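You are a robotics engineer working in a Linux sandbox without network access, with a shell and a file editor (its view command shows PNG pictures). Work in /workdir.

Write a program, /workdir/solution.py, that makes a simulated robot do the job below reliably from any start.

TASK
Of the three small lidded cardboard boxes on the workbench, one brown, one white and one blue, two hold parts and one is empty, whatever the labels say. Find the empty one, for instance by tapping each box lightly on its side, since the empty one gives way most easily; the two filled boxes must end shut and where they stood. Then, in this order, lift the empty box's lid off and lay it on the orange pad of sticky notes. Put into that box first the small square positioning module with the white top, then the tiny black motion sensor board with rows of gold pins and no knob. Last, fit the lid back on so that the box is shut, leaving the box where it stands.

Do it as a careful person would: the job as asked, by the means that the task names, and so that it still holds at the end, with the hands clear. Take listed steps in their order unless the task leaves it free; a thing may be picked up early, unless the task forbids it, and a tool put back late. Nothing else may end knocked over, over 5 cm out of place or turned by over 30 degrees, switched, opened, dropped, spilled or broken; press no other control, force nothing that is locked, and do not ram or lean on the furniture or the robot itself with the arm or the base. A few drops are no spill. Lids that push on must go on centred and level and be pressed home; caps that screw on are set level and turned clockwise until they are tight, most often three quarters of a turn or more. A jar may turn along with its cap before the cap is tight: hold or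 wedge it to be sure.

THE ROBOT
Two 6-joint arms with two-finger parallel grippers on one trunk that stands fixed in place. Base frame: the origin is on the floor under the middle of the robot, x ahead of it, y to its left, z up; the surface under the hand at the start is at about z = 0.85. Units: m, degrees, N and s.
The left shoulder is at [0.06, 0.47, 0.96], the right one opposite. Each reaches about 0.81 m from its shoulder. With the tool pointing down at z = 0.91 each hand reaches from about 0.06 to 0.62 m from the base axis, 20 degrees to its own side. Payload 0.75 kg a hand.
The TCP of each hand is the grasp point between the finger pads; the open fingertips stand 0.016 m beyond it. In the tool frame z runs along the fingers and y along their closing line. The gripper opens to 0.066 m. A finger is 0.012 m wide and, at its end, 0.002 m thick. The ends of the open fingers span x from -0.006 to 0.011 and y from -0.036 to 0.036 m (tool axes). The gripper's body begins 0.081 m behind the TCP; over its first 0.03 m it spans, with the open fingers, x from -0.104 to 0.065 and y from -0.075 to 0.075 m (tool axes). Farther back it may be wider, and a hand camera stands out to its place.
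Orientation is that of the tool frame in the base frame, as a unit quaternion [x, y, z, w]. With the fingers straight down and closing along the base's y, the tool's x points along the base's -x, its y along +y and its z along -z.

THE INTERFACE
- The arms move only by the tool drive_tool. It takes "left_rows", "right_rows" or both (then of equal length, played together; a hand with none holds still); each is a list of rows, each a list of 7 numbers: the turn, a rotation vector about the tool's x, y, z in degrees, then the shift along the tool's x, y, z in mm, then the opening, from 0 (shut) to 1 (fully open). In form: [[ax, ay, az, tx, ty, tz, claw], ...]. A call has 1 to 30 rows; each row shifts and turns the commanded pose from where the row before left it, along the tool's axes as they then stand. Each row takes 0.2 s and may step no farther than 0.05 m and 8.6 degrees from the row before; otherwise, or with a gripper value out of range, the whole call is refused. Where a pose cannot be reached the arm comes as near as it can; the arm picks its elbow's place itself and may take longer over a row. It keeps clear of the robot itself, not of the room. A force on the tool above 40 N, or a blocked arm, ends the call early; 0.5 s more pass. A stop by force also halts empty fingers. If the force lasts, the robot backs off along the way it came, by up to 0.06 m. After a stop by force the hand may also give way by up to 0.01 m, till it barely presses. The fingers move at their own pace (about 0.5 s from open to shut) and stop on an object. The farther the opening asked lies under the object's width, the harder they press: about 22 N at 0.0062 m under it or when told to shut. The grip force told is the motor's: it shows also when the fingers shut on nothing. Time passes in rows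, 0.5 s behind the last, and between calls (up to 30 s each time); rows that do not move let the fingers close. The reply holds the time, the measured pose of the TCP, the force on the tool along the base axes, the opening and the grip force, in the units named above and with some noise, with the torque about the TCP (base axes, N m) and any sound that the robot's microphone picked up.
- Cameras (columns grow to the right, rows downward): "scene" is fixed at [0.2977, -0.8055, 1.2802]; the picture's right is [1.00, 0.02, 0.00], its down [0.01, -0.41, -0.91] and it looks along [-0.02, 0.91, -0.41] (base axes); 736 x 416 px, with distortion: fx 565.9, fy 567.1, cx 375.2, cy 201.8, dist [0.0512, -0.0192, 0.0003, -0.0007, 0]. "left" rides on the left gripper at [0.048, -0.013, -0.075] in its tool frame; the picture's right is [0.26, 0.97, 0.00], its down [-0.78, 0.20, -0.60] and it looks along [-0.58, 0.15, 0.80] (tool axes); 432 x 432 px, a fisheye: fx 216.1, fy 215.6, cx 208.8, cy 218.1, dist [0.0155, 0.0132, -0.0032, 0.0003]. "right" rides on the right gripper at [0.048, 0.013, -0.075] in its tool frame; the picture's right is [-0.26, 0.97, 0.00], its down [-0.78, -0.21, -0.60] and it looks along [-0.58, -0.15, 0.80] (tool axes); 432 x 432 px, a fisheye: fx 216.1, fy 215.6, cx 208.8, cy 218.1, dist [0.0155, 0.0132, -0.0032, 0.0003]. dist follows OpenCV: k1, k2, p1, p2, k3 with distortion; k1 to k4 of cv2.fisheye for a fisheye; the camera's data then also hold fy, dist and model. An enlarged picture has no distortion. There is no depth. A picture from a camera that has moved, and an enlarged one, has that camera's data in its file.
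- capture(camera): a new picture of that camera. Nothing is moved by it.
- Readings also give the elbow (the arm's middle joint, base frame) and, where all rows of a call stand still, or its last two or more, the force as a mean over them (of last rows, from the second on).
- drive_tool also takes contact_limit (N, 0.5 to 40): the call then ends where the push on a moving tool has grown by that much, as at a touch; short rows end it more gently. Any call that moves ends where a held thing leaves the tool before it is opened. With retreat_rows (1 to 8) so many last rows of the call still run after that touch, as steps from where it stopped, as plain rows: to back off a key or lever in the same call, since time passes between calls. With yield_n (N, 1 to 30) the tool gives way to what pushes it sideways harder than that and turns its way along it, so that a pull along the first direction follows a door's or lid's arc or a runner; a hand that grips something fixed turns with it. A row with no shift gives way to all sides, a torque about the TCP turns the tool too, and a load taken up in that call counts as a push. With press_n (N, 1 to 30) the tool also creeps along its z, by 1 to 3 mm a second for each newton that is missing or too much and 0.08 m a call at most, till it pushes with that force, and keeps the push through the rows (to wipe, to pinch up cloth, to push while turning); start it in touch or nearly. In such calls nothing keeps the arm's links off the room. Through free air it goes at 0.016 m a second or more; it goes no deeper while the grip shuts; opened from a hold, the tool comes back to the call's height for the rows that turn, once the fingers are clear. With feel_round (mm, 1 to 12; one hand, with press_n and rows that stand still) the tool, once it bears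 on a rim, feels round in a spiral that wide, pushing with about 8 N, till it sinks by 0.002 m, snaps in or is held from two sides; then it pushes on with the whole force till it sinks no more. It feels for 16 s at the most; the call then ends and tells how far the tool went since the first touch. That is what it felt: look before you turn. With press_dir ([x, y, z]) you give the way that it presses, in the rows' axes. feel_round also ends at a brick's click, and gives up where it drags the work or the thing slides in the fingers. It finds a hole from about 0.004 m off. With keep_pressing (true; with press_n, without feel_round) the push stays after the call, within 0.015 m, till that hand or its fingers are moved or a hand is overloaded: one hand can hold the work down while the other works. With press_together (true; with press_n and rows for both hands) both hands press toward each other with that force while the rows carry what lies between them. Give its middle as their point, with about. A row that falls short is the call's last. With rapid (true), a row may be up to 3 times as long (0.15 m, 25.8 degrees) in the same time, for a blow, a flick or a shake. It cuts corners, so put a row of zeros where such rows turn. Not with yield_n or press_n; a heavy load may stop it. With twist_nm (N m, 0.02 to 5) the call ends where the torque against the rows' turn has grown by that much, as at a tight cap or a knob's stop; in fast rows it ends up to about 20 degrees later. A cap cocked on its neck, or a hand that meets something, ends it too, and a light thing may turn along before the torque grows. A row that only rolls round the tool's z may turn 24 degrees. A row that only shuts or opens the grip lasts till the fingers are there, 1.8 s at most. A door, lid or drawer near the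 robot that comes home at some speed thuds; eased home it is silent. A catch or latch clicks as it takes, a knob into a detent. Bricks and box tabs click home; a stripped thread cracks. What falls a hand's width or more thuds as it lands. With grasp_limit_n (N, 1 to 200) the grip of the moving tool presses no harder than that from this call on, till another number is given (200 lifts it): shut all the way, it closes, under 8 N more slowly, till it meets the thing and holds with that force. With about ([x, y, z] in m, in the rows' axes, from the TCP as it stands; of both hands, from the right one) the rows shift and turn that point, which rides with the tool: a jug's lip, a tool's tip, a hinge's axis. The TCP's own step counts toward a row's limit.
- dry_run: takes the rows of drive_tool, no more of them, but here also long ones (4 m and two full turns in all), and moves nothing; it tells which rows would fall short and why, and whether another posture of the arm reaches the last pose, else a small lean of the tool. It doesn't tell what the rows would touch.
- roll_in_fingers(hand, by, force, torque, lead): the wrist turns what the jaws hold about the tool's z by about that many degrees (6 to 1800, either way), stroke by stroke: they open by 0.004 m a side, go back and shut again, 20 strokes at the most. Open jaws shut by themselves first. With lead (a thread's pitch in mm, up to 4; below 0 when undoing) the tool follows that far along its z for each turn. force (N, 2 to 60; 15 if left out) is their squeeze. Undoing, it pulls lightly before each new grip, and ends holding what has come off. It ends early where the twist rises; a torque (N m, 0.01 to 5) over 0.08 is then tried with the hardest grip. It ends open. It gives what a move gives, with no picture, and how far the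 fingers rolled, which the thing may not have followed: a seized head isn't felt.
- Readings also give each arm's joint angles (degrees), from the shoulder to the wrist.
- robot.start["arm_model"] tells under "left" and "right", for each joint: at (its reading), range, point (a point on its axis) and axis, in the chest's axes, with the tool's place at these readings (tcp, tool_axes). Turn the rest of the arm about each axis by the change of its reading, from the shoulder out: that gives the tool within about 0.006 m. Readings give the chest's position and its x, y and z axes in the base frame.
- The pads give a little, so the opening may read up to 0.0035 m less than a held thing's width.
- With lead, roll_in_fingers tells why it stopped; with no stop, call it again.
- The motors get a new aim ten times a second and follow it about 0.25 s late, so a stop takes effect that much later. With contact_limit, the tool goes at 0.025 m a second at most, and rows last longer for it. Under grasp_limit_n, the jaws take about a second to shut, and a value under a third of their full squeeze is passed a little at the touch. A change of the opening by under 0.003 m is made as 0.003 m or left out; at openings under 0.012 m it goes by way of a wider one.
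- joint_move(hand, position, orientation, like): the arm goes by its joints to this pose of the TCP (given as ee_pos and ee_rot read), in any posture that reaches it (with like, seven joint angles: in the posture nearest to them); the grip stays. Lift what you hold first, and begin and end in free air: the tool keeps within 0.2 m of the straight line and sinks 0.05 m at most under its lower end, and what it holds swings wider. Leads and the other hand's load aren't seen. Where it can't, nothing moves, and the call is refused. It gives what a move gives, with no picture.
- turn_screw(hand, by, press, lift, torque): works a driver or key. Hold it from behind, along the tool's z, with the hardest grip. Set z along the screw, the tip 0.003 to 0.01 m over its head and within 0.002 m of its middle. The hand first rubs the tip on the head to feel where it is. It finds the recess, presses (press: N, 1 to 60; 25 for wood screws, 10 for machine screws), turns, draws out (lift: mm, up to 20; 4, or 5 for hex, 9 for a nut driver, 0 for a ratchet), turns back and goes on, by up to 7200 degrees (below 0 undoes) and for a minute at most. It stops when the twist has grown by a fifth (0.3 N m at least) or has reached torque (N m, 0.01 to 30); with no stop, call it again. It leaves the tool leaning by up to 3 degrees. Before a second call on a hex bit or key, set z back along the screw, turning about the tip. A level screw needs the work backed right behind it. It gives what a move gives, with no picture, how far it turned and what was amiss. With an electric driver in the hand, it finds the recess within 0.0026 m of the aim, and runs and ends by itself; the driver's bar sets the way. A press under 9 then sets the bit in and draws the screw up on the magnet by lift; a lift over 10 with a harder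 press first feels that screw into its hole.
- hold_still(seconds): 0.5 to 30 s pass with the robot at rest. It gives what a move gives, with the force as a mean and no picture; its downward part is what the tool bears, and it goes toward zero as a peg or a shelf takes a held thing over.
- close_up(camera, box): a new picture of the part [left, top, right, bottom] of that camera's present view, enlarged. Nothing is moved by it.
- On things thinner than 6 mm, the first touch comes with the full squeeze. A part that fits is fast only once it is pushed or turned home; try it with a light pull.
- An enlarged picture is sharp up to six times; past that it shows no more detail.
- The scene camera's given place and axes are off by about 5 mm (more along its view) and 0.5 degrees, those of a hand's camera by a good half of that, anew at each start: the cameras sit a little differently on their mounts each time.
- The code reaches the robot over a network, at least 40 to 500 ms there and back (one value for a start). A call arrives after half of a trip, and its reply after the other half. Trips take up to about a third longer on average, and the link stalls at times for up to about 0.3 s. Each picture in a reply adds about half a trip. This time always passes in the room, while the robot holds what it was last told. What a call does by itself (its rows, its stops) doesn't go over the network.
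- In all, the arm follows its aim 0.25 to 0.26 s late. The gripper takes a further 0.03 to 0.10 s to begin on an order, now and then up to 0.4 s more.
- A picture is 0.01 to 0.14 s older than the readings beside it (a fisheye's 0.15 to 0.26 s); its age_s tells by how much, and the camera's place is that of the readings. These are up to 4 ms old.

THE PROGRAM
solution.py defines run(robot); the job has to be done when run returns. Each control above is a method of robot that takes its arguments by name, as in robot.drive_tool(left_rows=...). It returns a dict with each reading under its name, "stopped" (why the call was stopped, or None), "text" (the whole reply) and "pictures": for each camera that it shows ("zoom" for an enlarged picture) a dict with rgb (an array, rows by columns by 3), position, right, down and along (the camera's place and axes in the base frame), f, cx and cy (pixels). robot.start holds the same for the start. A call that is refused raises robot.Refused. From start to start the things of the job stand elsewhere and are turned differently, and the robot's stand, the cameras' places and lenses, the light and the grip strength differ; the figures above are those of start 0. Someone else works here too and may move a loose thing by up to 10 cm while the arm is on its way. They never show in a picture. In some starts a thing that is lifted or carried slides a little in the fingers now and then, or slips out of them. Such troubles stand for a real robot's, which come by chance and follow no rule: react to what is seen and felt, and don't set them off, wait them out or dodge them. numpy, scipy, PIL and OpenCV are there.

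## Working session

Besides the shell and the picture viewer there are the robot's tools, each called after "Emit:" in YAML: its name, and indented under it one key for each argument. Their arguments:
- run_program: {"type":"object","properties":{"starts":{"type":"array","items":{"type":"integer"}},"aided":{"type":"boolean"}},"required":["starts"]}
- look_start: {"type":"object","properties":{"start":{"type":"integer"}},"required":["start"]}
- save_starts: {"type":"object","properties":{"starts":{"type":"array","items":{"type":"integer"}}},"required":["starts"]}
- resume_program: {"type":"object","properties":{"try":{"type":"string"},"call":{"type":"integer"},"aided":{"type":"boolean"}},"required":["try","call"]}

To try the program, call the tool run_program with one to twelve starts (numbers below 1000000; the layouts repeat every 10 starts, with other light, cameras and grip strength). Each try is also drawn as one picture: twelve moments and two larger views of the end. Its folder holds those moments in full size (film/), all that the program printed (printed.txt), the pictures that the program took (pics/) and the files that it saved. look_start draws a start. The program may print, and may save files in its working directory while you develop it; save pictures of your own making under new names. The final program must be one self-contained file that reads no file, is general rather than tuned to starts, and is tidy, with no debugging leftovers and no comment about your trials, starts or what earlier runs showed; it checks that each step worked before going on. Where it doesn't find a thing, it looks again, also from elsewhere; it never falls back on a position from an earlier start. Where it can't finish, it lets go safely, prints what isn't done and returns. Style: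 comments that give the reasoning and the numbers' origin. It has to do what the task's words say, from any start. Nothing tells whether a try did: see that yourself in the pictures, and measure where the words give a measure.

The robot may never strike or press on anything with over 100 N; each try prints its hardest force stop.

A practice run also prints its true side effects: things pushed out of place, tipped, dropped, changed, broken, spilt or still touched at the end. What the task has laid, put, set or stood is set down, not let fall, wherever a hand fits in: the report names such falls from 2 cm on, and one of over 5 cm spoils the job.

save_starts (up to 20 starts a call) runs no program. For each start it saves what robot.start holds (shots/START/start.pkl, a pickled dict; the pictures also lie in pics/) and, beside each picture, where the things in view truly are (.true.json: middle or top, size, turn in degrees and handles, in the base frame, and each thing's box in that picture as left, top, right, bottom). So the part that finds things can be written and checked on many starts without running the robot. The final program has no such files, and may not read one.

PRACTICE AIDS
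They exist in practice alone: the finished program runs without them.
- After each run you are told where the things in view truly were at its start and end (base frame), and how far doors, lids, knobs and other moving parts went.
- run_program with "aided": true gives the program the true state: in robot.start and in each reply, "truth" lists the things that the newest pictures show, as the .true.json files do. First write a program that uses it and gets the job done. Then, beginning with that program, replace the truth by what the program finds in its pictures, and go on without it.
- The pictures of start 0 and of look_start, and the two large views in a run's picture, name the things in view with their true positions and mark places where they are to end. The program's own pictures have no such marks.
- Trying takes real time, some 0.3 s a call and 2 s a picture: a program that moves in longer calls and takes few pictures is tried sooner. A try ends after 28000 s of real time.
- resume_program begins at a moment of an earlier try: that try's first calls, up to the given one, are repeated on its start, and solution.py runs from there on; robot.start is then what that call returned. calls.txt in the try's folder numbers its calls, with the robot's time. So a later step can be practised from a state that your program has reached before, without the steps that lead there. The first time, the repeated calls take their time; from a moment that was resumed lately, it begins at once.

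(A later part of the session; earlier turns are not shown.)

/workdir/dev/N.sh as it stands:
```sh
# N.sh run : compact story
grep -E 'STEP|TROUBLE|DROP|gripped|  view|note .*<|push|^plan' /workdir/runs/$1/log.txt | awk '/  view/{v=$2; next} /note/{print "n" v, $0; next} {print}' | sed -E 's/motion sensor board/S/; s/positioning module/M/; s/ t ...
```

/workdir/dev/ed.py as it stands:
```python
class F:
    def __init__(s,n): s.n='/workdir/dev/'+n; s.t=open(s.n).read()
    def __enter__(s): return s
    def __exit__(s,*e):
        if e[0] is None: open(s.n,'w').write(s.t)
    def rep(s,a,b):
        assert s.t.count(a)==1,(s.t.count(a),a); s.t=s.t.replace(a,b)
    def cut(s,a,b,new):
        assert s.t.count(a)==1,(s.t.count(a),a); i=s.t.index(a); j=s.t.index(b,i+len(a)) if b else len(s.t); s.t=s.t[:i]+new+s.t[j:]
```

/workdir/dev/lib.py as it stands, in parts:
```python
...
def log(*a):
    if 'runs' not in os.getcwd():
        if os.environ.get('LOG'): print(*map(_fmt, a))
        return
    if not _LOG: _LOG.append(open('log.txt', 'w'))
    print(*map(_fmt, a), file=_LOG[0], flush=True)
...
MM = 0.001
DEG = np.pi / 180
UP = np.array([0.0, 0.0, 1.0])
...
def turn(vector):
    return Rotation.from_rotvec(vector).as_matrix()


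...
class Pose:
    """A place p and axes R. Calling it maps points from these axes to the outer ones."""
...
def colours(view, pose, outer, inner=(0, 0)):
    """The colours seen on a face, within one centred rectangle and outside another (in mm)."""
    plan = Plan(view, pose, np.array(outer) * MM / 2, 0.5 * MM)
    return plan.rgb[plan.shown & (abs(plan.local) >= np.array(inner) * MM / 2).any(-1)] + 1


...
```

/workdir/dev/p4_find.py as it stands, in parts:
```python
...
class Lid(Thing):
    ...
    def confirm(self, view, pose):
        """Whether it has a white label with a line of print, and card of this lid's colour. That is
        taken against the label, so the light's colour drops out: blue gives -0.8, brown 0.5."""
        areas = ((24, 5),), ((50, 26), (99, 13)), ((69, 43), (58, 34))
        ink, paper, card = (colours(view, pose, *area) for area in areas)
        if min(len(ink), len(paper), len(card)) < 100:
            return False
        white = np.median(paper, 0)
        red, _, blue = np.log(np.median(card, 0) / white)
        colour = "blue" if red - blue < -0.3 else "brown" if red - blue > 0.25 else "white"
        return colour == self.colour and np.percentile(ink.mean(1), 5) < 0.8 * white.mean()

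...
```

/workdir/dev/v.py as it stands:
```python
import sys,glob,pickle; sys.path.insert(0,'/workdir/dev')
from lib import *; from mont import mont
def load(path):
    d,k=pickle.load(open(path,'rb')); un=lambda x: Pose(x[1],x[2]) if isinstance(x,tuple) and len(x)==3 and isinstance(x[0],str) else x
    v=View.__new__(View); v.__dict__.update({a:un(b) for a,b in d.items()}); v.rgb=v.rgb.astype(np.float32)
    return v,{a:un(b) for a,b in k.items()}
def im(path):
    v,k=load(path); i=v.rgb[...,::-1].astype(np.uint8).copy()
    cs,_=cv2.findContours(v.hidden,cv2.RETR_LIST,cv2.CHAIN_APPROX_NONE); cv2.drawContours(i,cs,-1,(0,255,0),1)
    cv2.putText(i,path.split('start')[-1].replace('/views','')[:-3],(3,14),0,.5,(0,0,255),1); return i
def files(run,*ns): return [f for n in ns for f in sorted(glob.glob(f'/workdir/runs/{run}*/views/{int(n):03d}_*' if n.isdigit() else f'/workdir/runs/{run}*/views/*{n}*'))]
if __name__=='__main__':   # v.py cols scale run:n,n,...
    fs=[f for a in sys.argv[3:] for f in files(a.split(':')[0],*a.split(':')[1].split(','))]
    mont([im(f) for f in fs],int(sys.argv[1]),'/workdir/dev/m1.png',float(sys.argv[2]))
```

View /workdir/dev/m1.png

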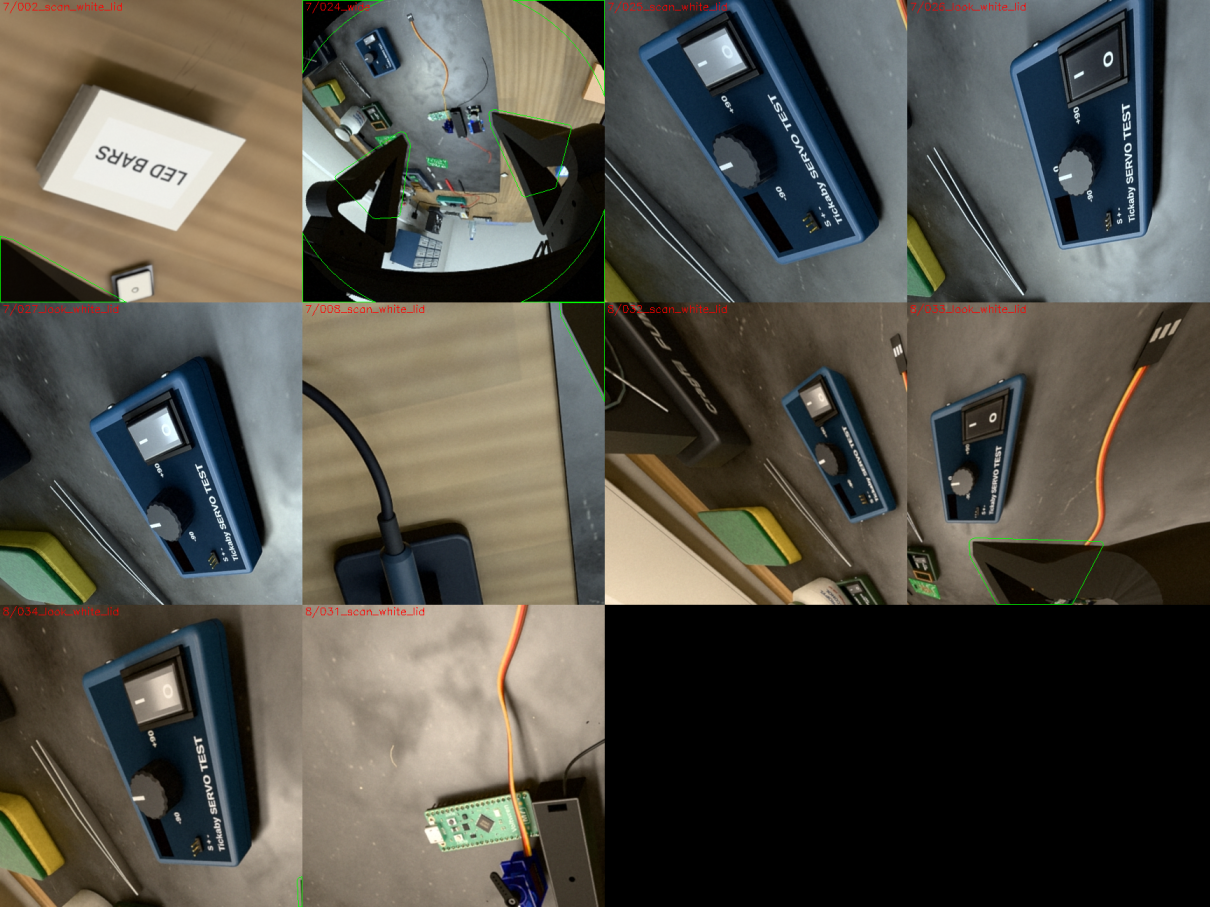

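```bash
cd /workdir/dev && cat > t36.py <<'EOF'
# label statistics of every lid that was noted in the stored views
import re,sys,glob
from v import *
rows=[]
for run in sorted(glob.glob('/workdir/runs/0[23]*_start*')):
    if int(run.split('/')[-1][:3])<26: continue
    try: lines=open(run+'/log.txt').read().split('\n')
    except: continue
    n=None; last=None; k=0
    for l in lines:
        m=re.match(r'  view (\d+)',l)
        if m: n=int(m[1])
        m=re.match(r'  note (\w+) lid <\[ *(\S+) +(\S+) +(\S+) *\] yaw (\S+) tilt \[ *(\S+) +(\S+) *\]',l)
        if m:
            f=glob.glob(f'{run}/views/{n:03d}_*')
            if not f: continue
            v,kk=load(f[0]); x,y,z,yaw,tx,ty=map(float,m.groups()[1:])
            pose=Pose(np.array([x,y,z])*MM, turn(np.array([-ty,tx,0])*DEG)@turn(UP*yaw*DEG))
            areas = ((24, 5),), ((50, 26), (99, 13)), ((69, 43), (58, 34))
            ink, paper, card = (colours(v, pose, *a) for a in areas)
            if min(len(ink),len(paper),len(card))<100: continue
            w=np.median(paper,0); g=paper.mean(1)
            rows.append((run.split('/')[-1],n,m[1],x,w.mean(),np.log(w[0]/w[2]),np.percentile(g,10)/np.median(g),np.percentile(g,90)/np.median(g),np.median(card.mean(1))/w.mean(), np.percentile(ink.mean(1),5)/w.mean(), w.mean()/np.percentile(v.rgb.mean(2),95)))
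pickle.dump(rows,open('t36.pk','wb'))
a=np.array([r[4:] for r in rows]); false=np.array([r[3]>600 for r in rows])
np.set_printoptions(precision=2,suppress=True)
print(len(rows)); print('bright, log r/b, p10, p90, card, ink, vs p95')
for c in ('white','blue','brown'):
    s=np.array([r[2]==c for r in rows])&~false
    print(c,s.sum()); print(np.percentile(a[s],[0,1,50,99,100],axis=0))
print('false'); print(a[false])
for r in sorted([r for r in rows if r[3]<600],key=lambda r:r[4])[:6]: print(r[:3],np.array(r[4:]))
for r in sorted([r for r in rows if r[3]<600],key=lambda r:r[6])[:6]: print(r[:3],np.array(r[4:]))
EOF
time python3 t36.py
```

```text
1321
bright, log r/b, p10, p90, card, ink, vs p95
white 773
[[202.76  -0.01   0.76   1.     0.9    0.17   0.96]
 [211.22  -0.     0.95   1.     0.94   0.18   0.99]
 [239.02   0.04   0.99   1.01   0.97   0.35   1.  ]
 [255.84   0.2    1.     1.03   1.     0.57   1.03]
 [255.97   0.22   1.     1.07   1.     0.66   1.05]]
blue 275
[[208.72  -0.01   0.97   1.     0.47   0.22   1.  ]
 [212.4   -0.     0.97   1.     0.49   0.23   1.  ]
 [235.65   0.04   0.99   1.01   0.56   0.31   1.  ]
 [255.49   0.22   1.     1.01   0.74   0.53   1.7 ]
 [255.85   0.25   1.     1.01   0.75   0.54   1.72]]
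brown 267
[[205.23  -0.01   0.97   1.     0.61   0.24   1.  ]
 [209.97  -0.     0.98   1.     0.62   0.25   1.  ]
 [231.44   0.05   0.99   1.01   0.7    0.34   1.  ]
 [255.75   0.26   1.     1.01   0.8    0.52   1.35]
 [255.78   0.26   1.     1.01   0.81   0.56   1.39]]
false
[[35.35 -1.41  0.19  2.26  1.17  0.13  0.26]
 [40.8  -1.16  0.54  3.09  1.12  0.15  0.25]
 [42.72 -1.21  0.46  2.32  1.15  0.09  0.25]
 [31.79 -0.91  0.56  2.13  1.22  0.19  0.16]
 [30.59 -0.76  0.55  3.45  1.17  0.17  0.25]
 [32.32 -0.83  0.49  2.53  1.15  0.13  0.21]]
('032_start11', 131, 'white') [202.76   0.01   0.99   1.01   0.98   0.4    1.01]
('036_start10', 48, 'white') [204.89   0.14   0.95   1.03   0.97   0.19   0.99]
('027_start4', 104, 'brown') [205.23   0.05   0.99   1.01   0.71   0.3    1.  ]
('026_start4', 13, 'white') [206.94   0.03   0.99   1.01   0.98   0.42   1.02]
('027_start7', 93, 'white') [207.72   0.04   0.94   1.07   0.96   0.2    0.97]
('027_start4', 54, 'brown') [207.95   0.05   0.99   1.01   0.7    0.3    1.  ]
('032_start26', 57, 'white') [254.2    0.02   0.76   1.01   0.99   0.63   1.  ]
('036_start20', 36, 'white') [234.44   0.08   0.92   1.04   0.97   0.17   0.98]
('036_start20', 36, 'white') [234.44   0.08   0.92   1.04   0.97   0.17   0.98]
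('032_start12', 59, 'white') [231.05   0.2    0.93   1.02   0.92   0.19   1.05]
('036_start10', 34, 'white') [239.53   0.13   0.93   1.02   0.96   0.21   0.99]
('036_start10', 34, 'white') [239.53   0.13   0.93   1.02   0.96   0.21   0.99]
real	0m26.880s
user	0m21.213s
sys	0m1.889s
```

```bash
cd /workdir/dev && sh N.sh 038_start2 2500 | tail -16; cat ../runs/038_start2/printed.txt
```

```text
STEP put_in M white box 244|plan M 1 right <[434 -65 850] yaw -2 19|n47 M <[433 -57 854] yaw 85|n48 M <[433 -57 853] yaw 85|gripped M 21 <[ 0 -0 -4] yaw -90|DROP M <[ 439 -125 897] yaw -4|TROUBLE test drop|
STEP put_in M white box 295|n50 white box <[378 -37 869] yaw 89|n52 M <[445 -18 851] yaw 71|plan M 19 right <[445 -18 847] yaw -108 10|n53 M <[443 -17 852] yaw 71|n54 M <[444 -17 852. ] yaw 72|gripped M 22 <[1 3 0] yaw 179|DROP M <[447. -18 883] yaw -108|TROUBLE test drop|
STEP put_in M white box 395|n56 white box <[379. -37 871] yaw 89|n58 M <[447 -27. 851] yaw 71|plan M 16 right <[447 -27. 847. ] yaw 71 11|n59 M <[444 -28 853. ] yaw 71|n60 M <[444 -28 852] yaw 72|gripped M 22 <[-1 -2 0. ] yaw 0|n63 white box <[378 -36 872] yaw 90|n64 white box <[379. -38. 870] yaw 89|
STEP put_in S white box 533|plan S -2 right <[ 427 -272 847] yaw -126 49|n65 S <[ 426 -270 863] yaw -127|n66 S <[ 426 -270 863] yaw -127|gripped S 17 <[-0 -0 -9] yaw -0|DROP S <[ 431 -272 899] yaw -130|TROUBLE test drop|
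STEP put_in S white box 574|n68 white box <[378 -37 871] yaw 89|n70 S <[ 424 -271 866] yaw 93|plan S -7 right <[ 424. -263 859] yaw 93 42|!! S is not where it was expected|
STEP put_in S white box 617|n94 white box <[378 -37 871] yaw 89|n96 S <[ 424. -271. 867] yaw 93|plan S -7 right <[ 423 -263 861] yaw 93 41|!! S is not where it was expected|
STEP put_in S white box 723|n120 white box <[378 -37 871] yaw 89|n122 S <[ 424 -271 867. ] yaw 93|plan S -7 right <[ 423 -264 860] yaw 93 41|!! S is not where it was expected|
STEP put_in S white box 825|n146 white box <[378 -38. 871] yaw 89|n148 S <[ 424 -271 867. ] yaw 93|plan S -7 right <[ 424 -263 860] yaw 93 42|!! S is not where it was expected|
STEP put_in S white box 930|n172 white box <[378 -37 871] yaw 89|n174 S <[ 424 -271 867] yaw 93|plan S -7 right <[ 424 -264 861] yaw 93 42|!! S is not where it was expected|
STEP put_in S white box 1035|n198 white box <[378 -37 871] yaw 89|n200 S <[ 419 -270. 879] yaw 94|plan S -7 right <[ 418 -262 873] yaw 94 47|!! S is not where it was expected|
STEP put_in S white box 1141|n224 white box <[378 -37 871] yaw 89|n226 S <[ 424 -271 867] yaw 93|plan S -7 right <[ 423 -264 861. ] yaw 93 41|!! S is not where it was expected|
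STEP put_in S white box 1242|n250 white box <[378 -37 871] yaw 89|n252 S <[ 424 -271 867] yaw 93|plan S -7 right <[ 423 -264. 860] yaw 93 41|!! S is not where it was expected|
STEP put_in S white box 1349|n276 white box <[378 -37 871] yaw 89|n278 S <[ 424 -271 868] yaw 93|plan S -7 right <[ 423 -263 861] yaw 93 42|!! S is not where it was expected|
STEP put_in S white box 1470|n302 white box <[379. -37 871] yaw 89|n304 S <[ 424 -271 866] yaw 93|plan S -7 right <[ 423 -264 860] yaw 93 41|!! S is not where it was expected|
STEP put_in S white box 1593|n328 white box <[378 -37 871] yaw 89|n330 S <[ 421 -271. 875] yaw 93|plan S -7 right <[ 420 -263 869] yaw 93 45|!! S is not where it was expected|

The white box is empty.
took positi 22 0 21.0
Trouble: test drop.
took positi 22 0 22.2
Trouble: test drop.
took positi 22 0 22.2
took motion 18 0 17.1
Trouble: test drop.
Trouble: the motion sensor board is not where it was expected.
Trouble: the motion sensor board is not where it was expected.
Trouble: the motion sensor board is not where it was expected.
Trouble: the motion sensor board is not where it was expected.
Trouble: the motion sensor board is not where it was expected.
Trouble: the motion sensor board is not where it was expected.
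Trouble: the motion sensor board is not where it was expected.
Trouble: the motion sensor board is not where it was expected.
Trouble: the motion sensor board is not where it was expected.
Trouble: the motion sensor board is not where it was expected.
Trouble: the motion sensor board is not where it was expected.
Giving up (no success in 12 tries). Not done: put the motion sensor board in; fit the lid back on.
```

```bash
cd /workdir/dev && python3 - <<'EOF'
from ed import F
with F('p4_find.py') as f:
    f.rep('''        """Whether it has a white label with a line of print, and card of this lid's colour. That is
        taken against the label, so the light's colour drops out: blue gives -0.8, brown 0.5."""''','''        """Whether it has a plain white label (200 levels or more) with a line of print, and card of this lid's
        colour. That is taken against the label, so the light's colour drops out: blue gives -0.8, brown 0.5."""''')
    f.rep('''        return colour == self.colour and np.percentile(ink.mean(1), 5) < 0.8 * white.mean()''','''        plain = np.percentile(paper.min(1), 20) > max(110, 0.75 * white.min())
        return colour == self.colour and plain and np.percentile(ink.mean(1), 5) < 0.8 * white.mean()''')
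EOF
awk '/view 70 /,/view 73 /' ../runs/038_start2/log.txt | grep -v force | cut -c1-150; python3 v.py 4 0.7 038_start2:70,71,72,73,74,96,97,200
```

```text
  view 70 scan motion sensor board
    fit motion sensor board <[ 399.1 -257.   851.2] yaw -129.2 tilt [21.8 25.6]> 0.60
    fit motion sensor board <[ 455.7 -306.6  827.6] yaw 74.7 tilt [-53.   16.5]> 0.60
    fit motion sensor board <[ 450.  -284.8  843.7] yaw 75.4 tilt [-53.5  11.3]> 0.59
    fit motion sensor board <[ 392.5 -277.9  869.7] yaw 67.5 tilt [-46.2  18.2]> 0.57
    fit motion sensor board <[ 399.1 -256.9  851.3] yaw -129.5 tilt [22.  25.9]> 0.60
    fit motion sensor board <[ 404.2 -271.   827.2] yaw -122.8 tilt [15.2 33. ]> 0.57
    fit motion sensor board <[ 434.2 -274.8  825.3] yaw -177.2 tilt [0. 0.]> 0.74
    back 0.95 0.00 0.15 0.01 100.82
    fit motion sensor board <[ 424.4 -271.3  856.5] yaw 93.5 tilt [0. 0.]> 0.86
    back 0.39 0.00 0.15 0.01 99.92
    fit motion sensor board <[ 419.3 -270.3  868.9] yaw 94.2 tilt [0. 0.]> 0.80
    fit motion sensor board <[ 430.1 -275.3  839.9] yaw 94.7 tilt [0. 0.]> 0.77
    fit motion sensor board <[ 421.7 -270.6  864.6] yaw 93.6 tilt [0. 0.]> 0.78
    fit motion sensor board <[ 424.4 -271.3  856.5] yaw 93.5 tilt [0. 0.]> 0.86
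    fit motion sensor board <[ 421.8 -270.6  864.3] yaw 93.7 tilt [0. 0.]> 0.78
    fit motion sensor board <[ 419.3 -270.3  868.9] yaw 94.1 tilt [0. 0.]> 0.80
    fit motion sensor board <[ 430.1 -275.3  839.9] yaw 94.7 tilt [0. 0.]> 0.78
    fit motion sensor board <[ 421.8 -270.6  864.3] yaw 93.7 tilt [0. 0.]> 0.78
    fit motion sensor board <[ 424.4 -271.3  856.3] yaw 93.5 tilt [0. 0.]> 0.85
    fit motion sensor board <[ 421.7 -270.6  864.5] yaw 93.6 tilt [0. 0.]> 0.78
    fit motion sensor board <[ 419.3 -270.3  868.9] yaw 94.2 tilt [0. 0.]> 0.79
    fit motion sensor board <[ 430.1 -275.3  840. ] yaw 94.7 tilt [0. 0.]> 0.77
    fit motion sensor board <[ 421.7 -270.6  864.6] yaw 93.6 tilt [0. 0.]> 0.78
    fit motion sensor board <[ 424.4 -271.3  856.4] yaw 93.5 tilt [0. 0.]> 0.86
    back 0.39 0.00 0.15 0.01 99.92
  note motion sensor board <[ 424.4 -271.3  866.4] yaw 93.5 tilt [-0. -0.]> right level [2.  0.2] rise 0.69
plan motion sensor board -7.70 right <[ 424.  -263.8  859.9] yaw 93.5 tilt [0. 0.]> 42.06
  miss [0.4 0.9 0.9] 0
  view 71 look motion sensor board
    fit motion sensor board <[ 447.  -242.6  845.9] yaw -99.5 tilt [ 44.9 -19.5]> 0.60
    fit motion sensor board <[ 428.7 -273.7  858.7] yaw 17.0 tilt [-34.2 -12.9]> 0.57
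    fit motion sensor board <[ 428.7 -273.7  858.7] yaw 17.0 tilt [-34.2 -12.9]> 0.57
    fit motion sensor board <[ 457.2 -328.5  747.5] yaw 87.0 tilt [ -4.3 -46.3]> 0.60
    fit motion sensor board <[ 428.3 -277.7  849.3] yaw 6.5 tilt [-18.7   9.1]> 0.54
    fit motion sensor board <[ 424.7 -293.4  864.7] yaw -167.5 tilt [24.3 -1.1]> 0.53
    fit motion sensor board <[ 425.2 -272.9  851.6] yaw 94.3 tilt [0. 0.]> 0.94
    back 0.36 0.00 0.41 0.07 42.79
    fit motion sensor board <[ 425.2 -272.9  851.6] yaw 94.4 tilt [0. 0.]> 0.94
    back 0.36 0.00 0.41 0.07 42.79
    fit motion sensor board <[ 425.2 -272.9  851.6] yaw 94.4 tilt [0. 0.]> 0.94
    back 0.36 0.00 0.41 0.07 42.79
    fit motion sensor board <[ 425.2 -272.9  851.6] yaw 94.4 tilt [0. 0.]> 0.94
    back 0.36 0.00 0.41 0.07 42.79
    fit motion sensor board <[ 425.2 -272.9  851.6] yaw 94.4 tilt [0. 0.]> 0.94
    back 0.36 0.00 0.41 0.07 42.79
    fit motion sensor board <[ 425.2 -272.9  851.6] yaw 94.4 tilt [0. 0.]> 0.94
    back 0.36 0.00 0.41 0.07 42.79
    fit motion sensor board <[ 425.2 -272.9  851.6] yaw 94.4 tilt [0. 0.]> 0.95
    back 0.36 0.00 0.41 0.07 42.79
    fit motion sensor board <[ 425.2 -272.9  851.6] yaw 94.4 tilt [0. 0.]> 0.95
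    back 0.36 0.00 0.41 0.07 42.79
    fit motion sensor board <[ 425.2 -272.9  851.6] yaw 94.4 tilt [0. 0.]> 0.95
    back 0.36 0.00 0.41 0.07 42.79
    fit motion sensor board <[ 425.2 -272.9  851.6] yaw 94.4 tilt [0. 0.]> 0.95
    back 0.36 0.00 0.41 0.07 42.79
    fit motion sensor board <[ 425.2 -272.9  851.6] yaw 94.4 tilt [0. 0.]> 0.94
    back 0.36 0.00 0.41 0.07 42.79
    fit motion sensor board <[ 425.2 -272.9  851.6] yaw 94.4 tilt [0. 0.]> 0.94
    back 0.37 0.00 0.41 0.07 42.79
    fit motion sensor board <[ 425.2 -272.9  851.6] yaw 94.4 tilt [0. 0.]> 0.94
    back 0.37 0.00 0.41 0.07 42.79
    fit motion sensor board <[ 425.2 -272.9  851.6] yaw 94.4 tilt [0. 0.]> 0.94
    back 0.37 0.00 0.41 0.07 42.79
    fit motion sensor board <[ 425.2 -272.9  851.6] yaw 94.4 tilt [0. 0.]> 0.94
    back 0.37 0.00 0.41 0.07 42.79
    fit motion sensor board <[ 425.2 -272.9  851.6] yaw 94.4 tilt [0. 0.]> 0.94
    back 0.37 0.00 0.41 0.07 42.79
  note motion sensor board None right level [2.  0.2] rise 0.69
  view 72 wide
  view 73 scan motion sensor board
```

View /workdir/dev/m1.png

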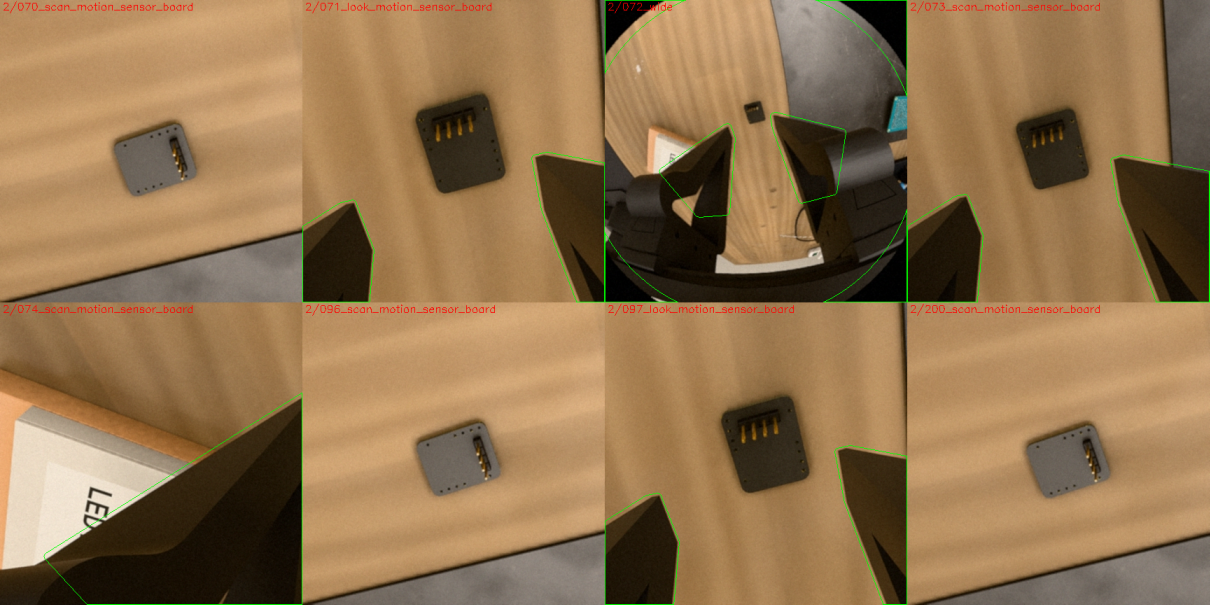

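```bash
cd /workdir/dev; grep -n "plain" p4_find.py | head; cat t34.py; cat t35.py | head -40; python3 - <<'EOF'
import re,glob,numpy as np
for run in sorted(glob.glob('/workdir/runs/03[4-8]*')):
    L=open(run+'/log.txt').read().split('\n'); seen=set(); n=0
    for a,b in zip(L,L[1:]):
        m=re.match(r'  view (\d+)',a)
        if m: n=int(m[1])
        if b.startswith('    back'):
            try: sh,de,rb,g,med=map(float,b.split()[1:6])
            except: continue
            if sh<0.6 and de<0.02 and n not in seen and len(seen)<9:
                seen.add(n); print(run[-11:],n,a.split('<')[1][:20],a.split()[-1],sh,rb,g,med,'abs',round((med+20)*rb),round((med+20)*g))
EOF
```

```text
85:        """Whether the face is plain and orange, or so overexposed that its colour is lost."""
161:        """Whether it has a plain white label (200 levels or more) with a line of print, and card of this lid's
170:        plain = np.percentile(paper.min(1), 20) > max(110, 0.75 * white.min())
171:        return colour == self.colour and plain and np.percentile(ink.mean(1), 5) < 0.8 * white.mean()
282:        """Whether it has the strip, and beyond the pins' reach is plain and grey, in warm light or cold.
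from v import *
import lib, multiprocessing as mp, time
def job(f):
    v,k=load(f); e=k.get('expected') or Pose(k['point']); t=Sensor('s'); t.upset=True; r=.03 if 'scan' in f else .015
    p=t.see(v,e,r); b=[t.fit(v,s) for s in t.starts(v,e.raised(-.006),r)]; b=max(b,key=lambda x:x[1]) if b else (None,0)
    return f,p,t.width,t.pinch,b
fs=[f for a in sys.argv[1:] for f in files(a.split(':')[0],*a.split(':')[1].split(','))]
for f,p,w,pin,b in mp.Pool(2).map(job,fs): print(f[14:].replace('views/','').replace('start','')[:12],p and lib._fmt(p)[:35],w/MM,pin[0]/MM,'| q',round(b[1],2),b[0] and np.degrees(np.arcsin(b[0].R[2,:2])).round())
from v import *
import lib, lib_old, multiprocessing as mp
def job(f):
    v,k=load(f); e=k.get('expected') or Pose(k['point']); h=.15*('held' in f); r=.008 if h else .015
    a=lib_old.Sensor('s').see(v,e,r,h); t=Sensor('s'); b=t.see(v,e,r,h); t.upset=True; c=t.see(v,e,r,h)
    return f,a,b,c,t.width
fs=[f for r in sys.argv[1:] for f in sorted(glob.glob(f'/workdir/runs/{r}*/views/*motion*'))]
D=[]
for f,a,b,c,w in mp.Pool(2).map(job,fs):
    if a and b and c and w<.02: D.append([np.linalg.norm(a.p-b.p)/MM,np.linalg.norm(a.p-c.p)/MM])
    elif a or b or c: print(f[14:].replace('views/','').replace('start','')[:14],*[p and lib._fmt(p)[:32] for p in (a,b,c)],w)
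print(len(fs),len(D),np.percentile(D,[50,90,100],axis=0).T.round(2).tolist())
/035_start2 45 [ 314.4 -248.7  861. 0.74 0.49 0.32 0.03 51.05 abs 23 2
/035_start2 48 [ 316.3 -246.3  853. 0.67 0.42 0.19 0.01 75.99 abs 18 1
/035_start2 49 [ 316.3 -246.4  852. 0.69 0.33 0.19 0.01 64.93 abs 16 1
/035_start2 50 [ 316.9 -245.8  852. 0.64 0.4 0.25 0.02 55.72 abs 19 2
/035_start2 53 [ 262.  -217.7  871. 0.80 0.38 0.24 0.02 68.02 abs 21 2
/035_start2 54 [ 260.1 -209.4  859. 0.73 0.33 0.26 0.03 62.16 abs 21 2
/035_start2 55 [ 259.2 -211.1  851. 0.84 0.26 0.29 0.03 51.71 abs 21 2
/035_start2 56 [ 257.4 -211.9  892. 0.92 0.22 0.38 0.04 32.11 abs 20 2
/035_start2 58 [ 280.8 -201.6  862. 0.87 0.35 0.24 0.03 66.98 abs 21 3
/035_start4 34 [466.2 -63.5 850.1]  0.94 0.1 0.03 0.01 148.24 abs 5 2
/035_start4 35 [468.4 -65.5 854.6]  0.86 0.07 0.03 0.01 145.59 abs 5 2
/035_start4 36 [468.1 -66.3 855.2]  0.87 0.06 0.04 0.01 155.6 abs 7 2
/035_start4 42 [481.9 -47.4 839.9]  0.80 0.09 0.04 0.01 158.02 abs 7 2
/035_start4 43 [483.9 -52.2 846.4]  0.76 0.14 0.03 0.01 151.51 abs 5 2
/035_start4 73 [483.6 -47.6 841.1]  0.80 0.09 0.04 0.01 174.62 abs 8 2
/035_start4 74 [477.  -53.2 845.9]  0.63 0.34 0.06 0.01 85.05 abs 6 1
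/035_start4 75 [479.  -53.5 857.1]  0.91 0.32 0.06 0.01 81.9 abs 6 1
/035_start4 76 [479.1 -54.6 886.3]  0.92 0.24 0.07 0.01 69.48 abs 6 1
/035_start7 54 [418.6 134.2 849.7]  0.93 0.23 0.0 0.0 123.52 abs 0 0
/035_start7 55 [417.  133.4 852.4]  0.86 0.27 0.06 0.01 49.72 abs 4 1
/035_start7 56 [417.1 133.2 852.4]  0.83 0.25 0.07 0.01 45.28 abs 5 1
/035_start7 59 [454.8  84.3 829.4]  0.73 0.27 0.02 0.01 136.19 abs 3 2
/035_start7 60 [444.4  83.1 852.1]  0.81 0.25 0.04 0.01 57.61 abs 3 1
/035_start7 61 [443.6  82.5 851.9]  0.92 0.21 0.04 0.01 46.74 abs 3 1
/035_start7 296 [243.1 242.4 826.2]  0.67 0.53 0.02 0.01 253.28 abs 5 3
/035_start8 80 [421.9 278.6 850.9]  0.80 0.18 0.05 0.02 253.95 abs 14 5
/035_start8 87 [422.4 274.9 842.6]  0.90 0.29 0.1 0.05 253.82 abs 27 14
/035_start8 136 [418.8 276.1 848.8]  0.78 0.18 0.09 0.04 253.71 abs 25 11Traceback (most recent call last):
  File "<stdin>", line 3, in <module>
FileNotFoundError: [Errno 2] No such file or directory: '/workdir/runs/037_start20/log.txt'
```

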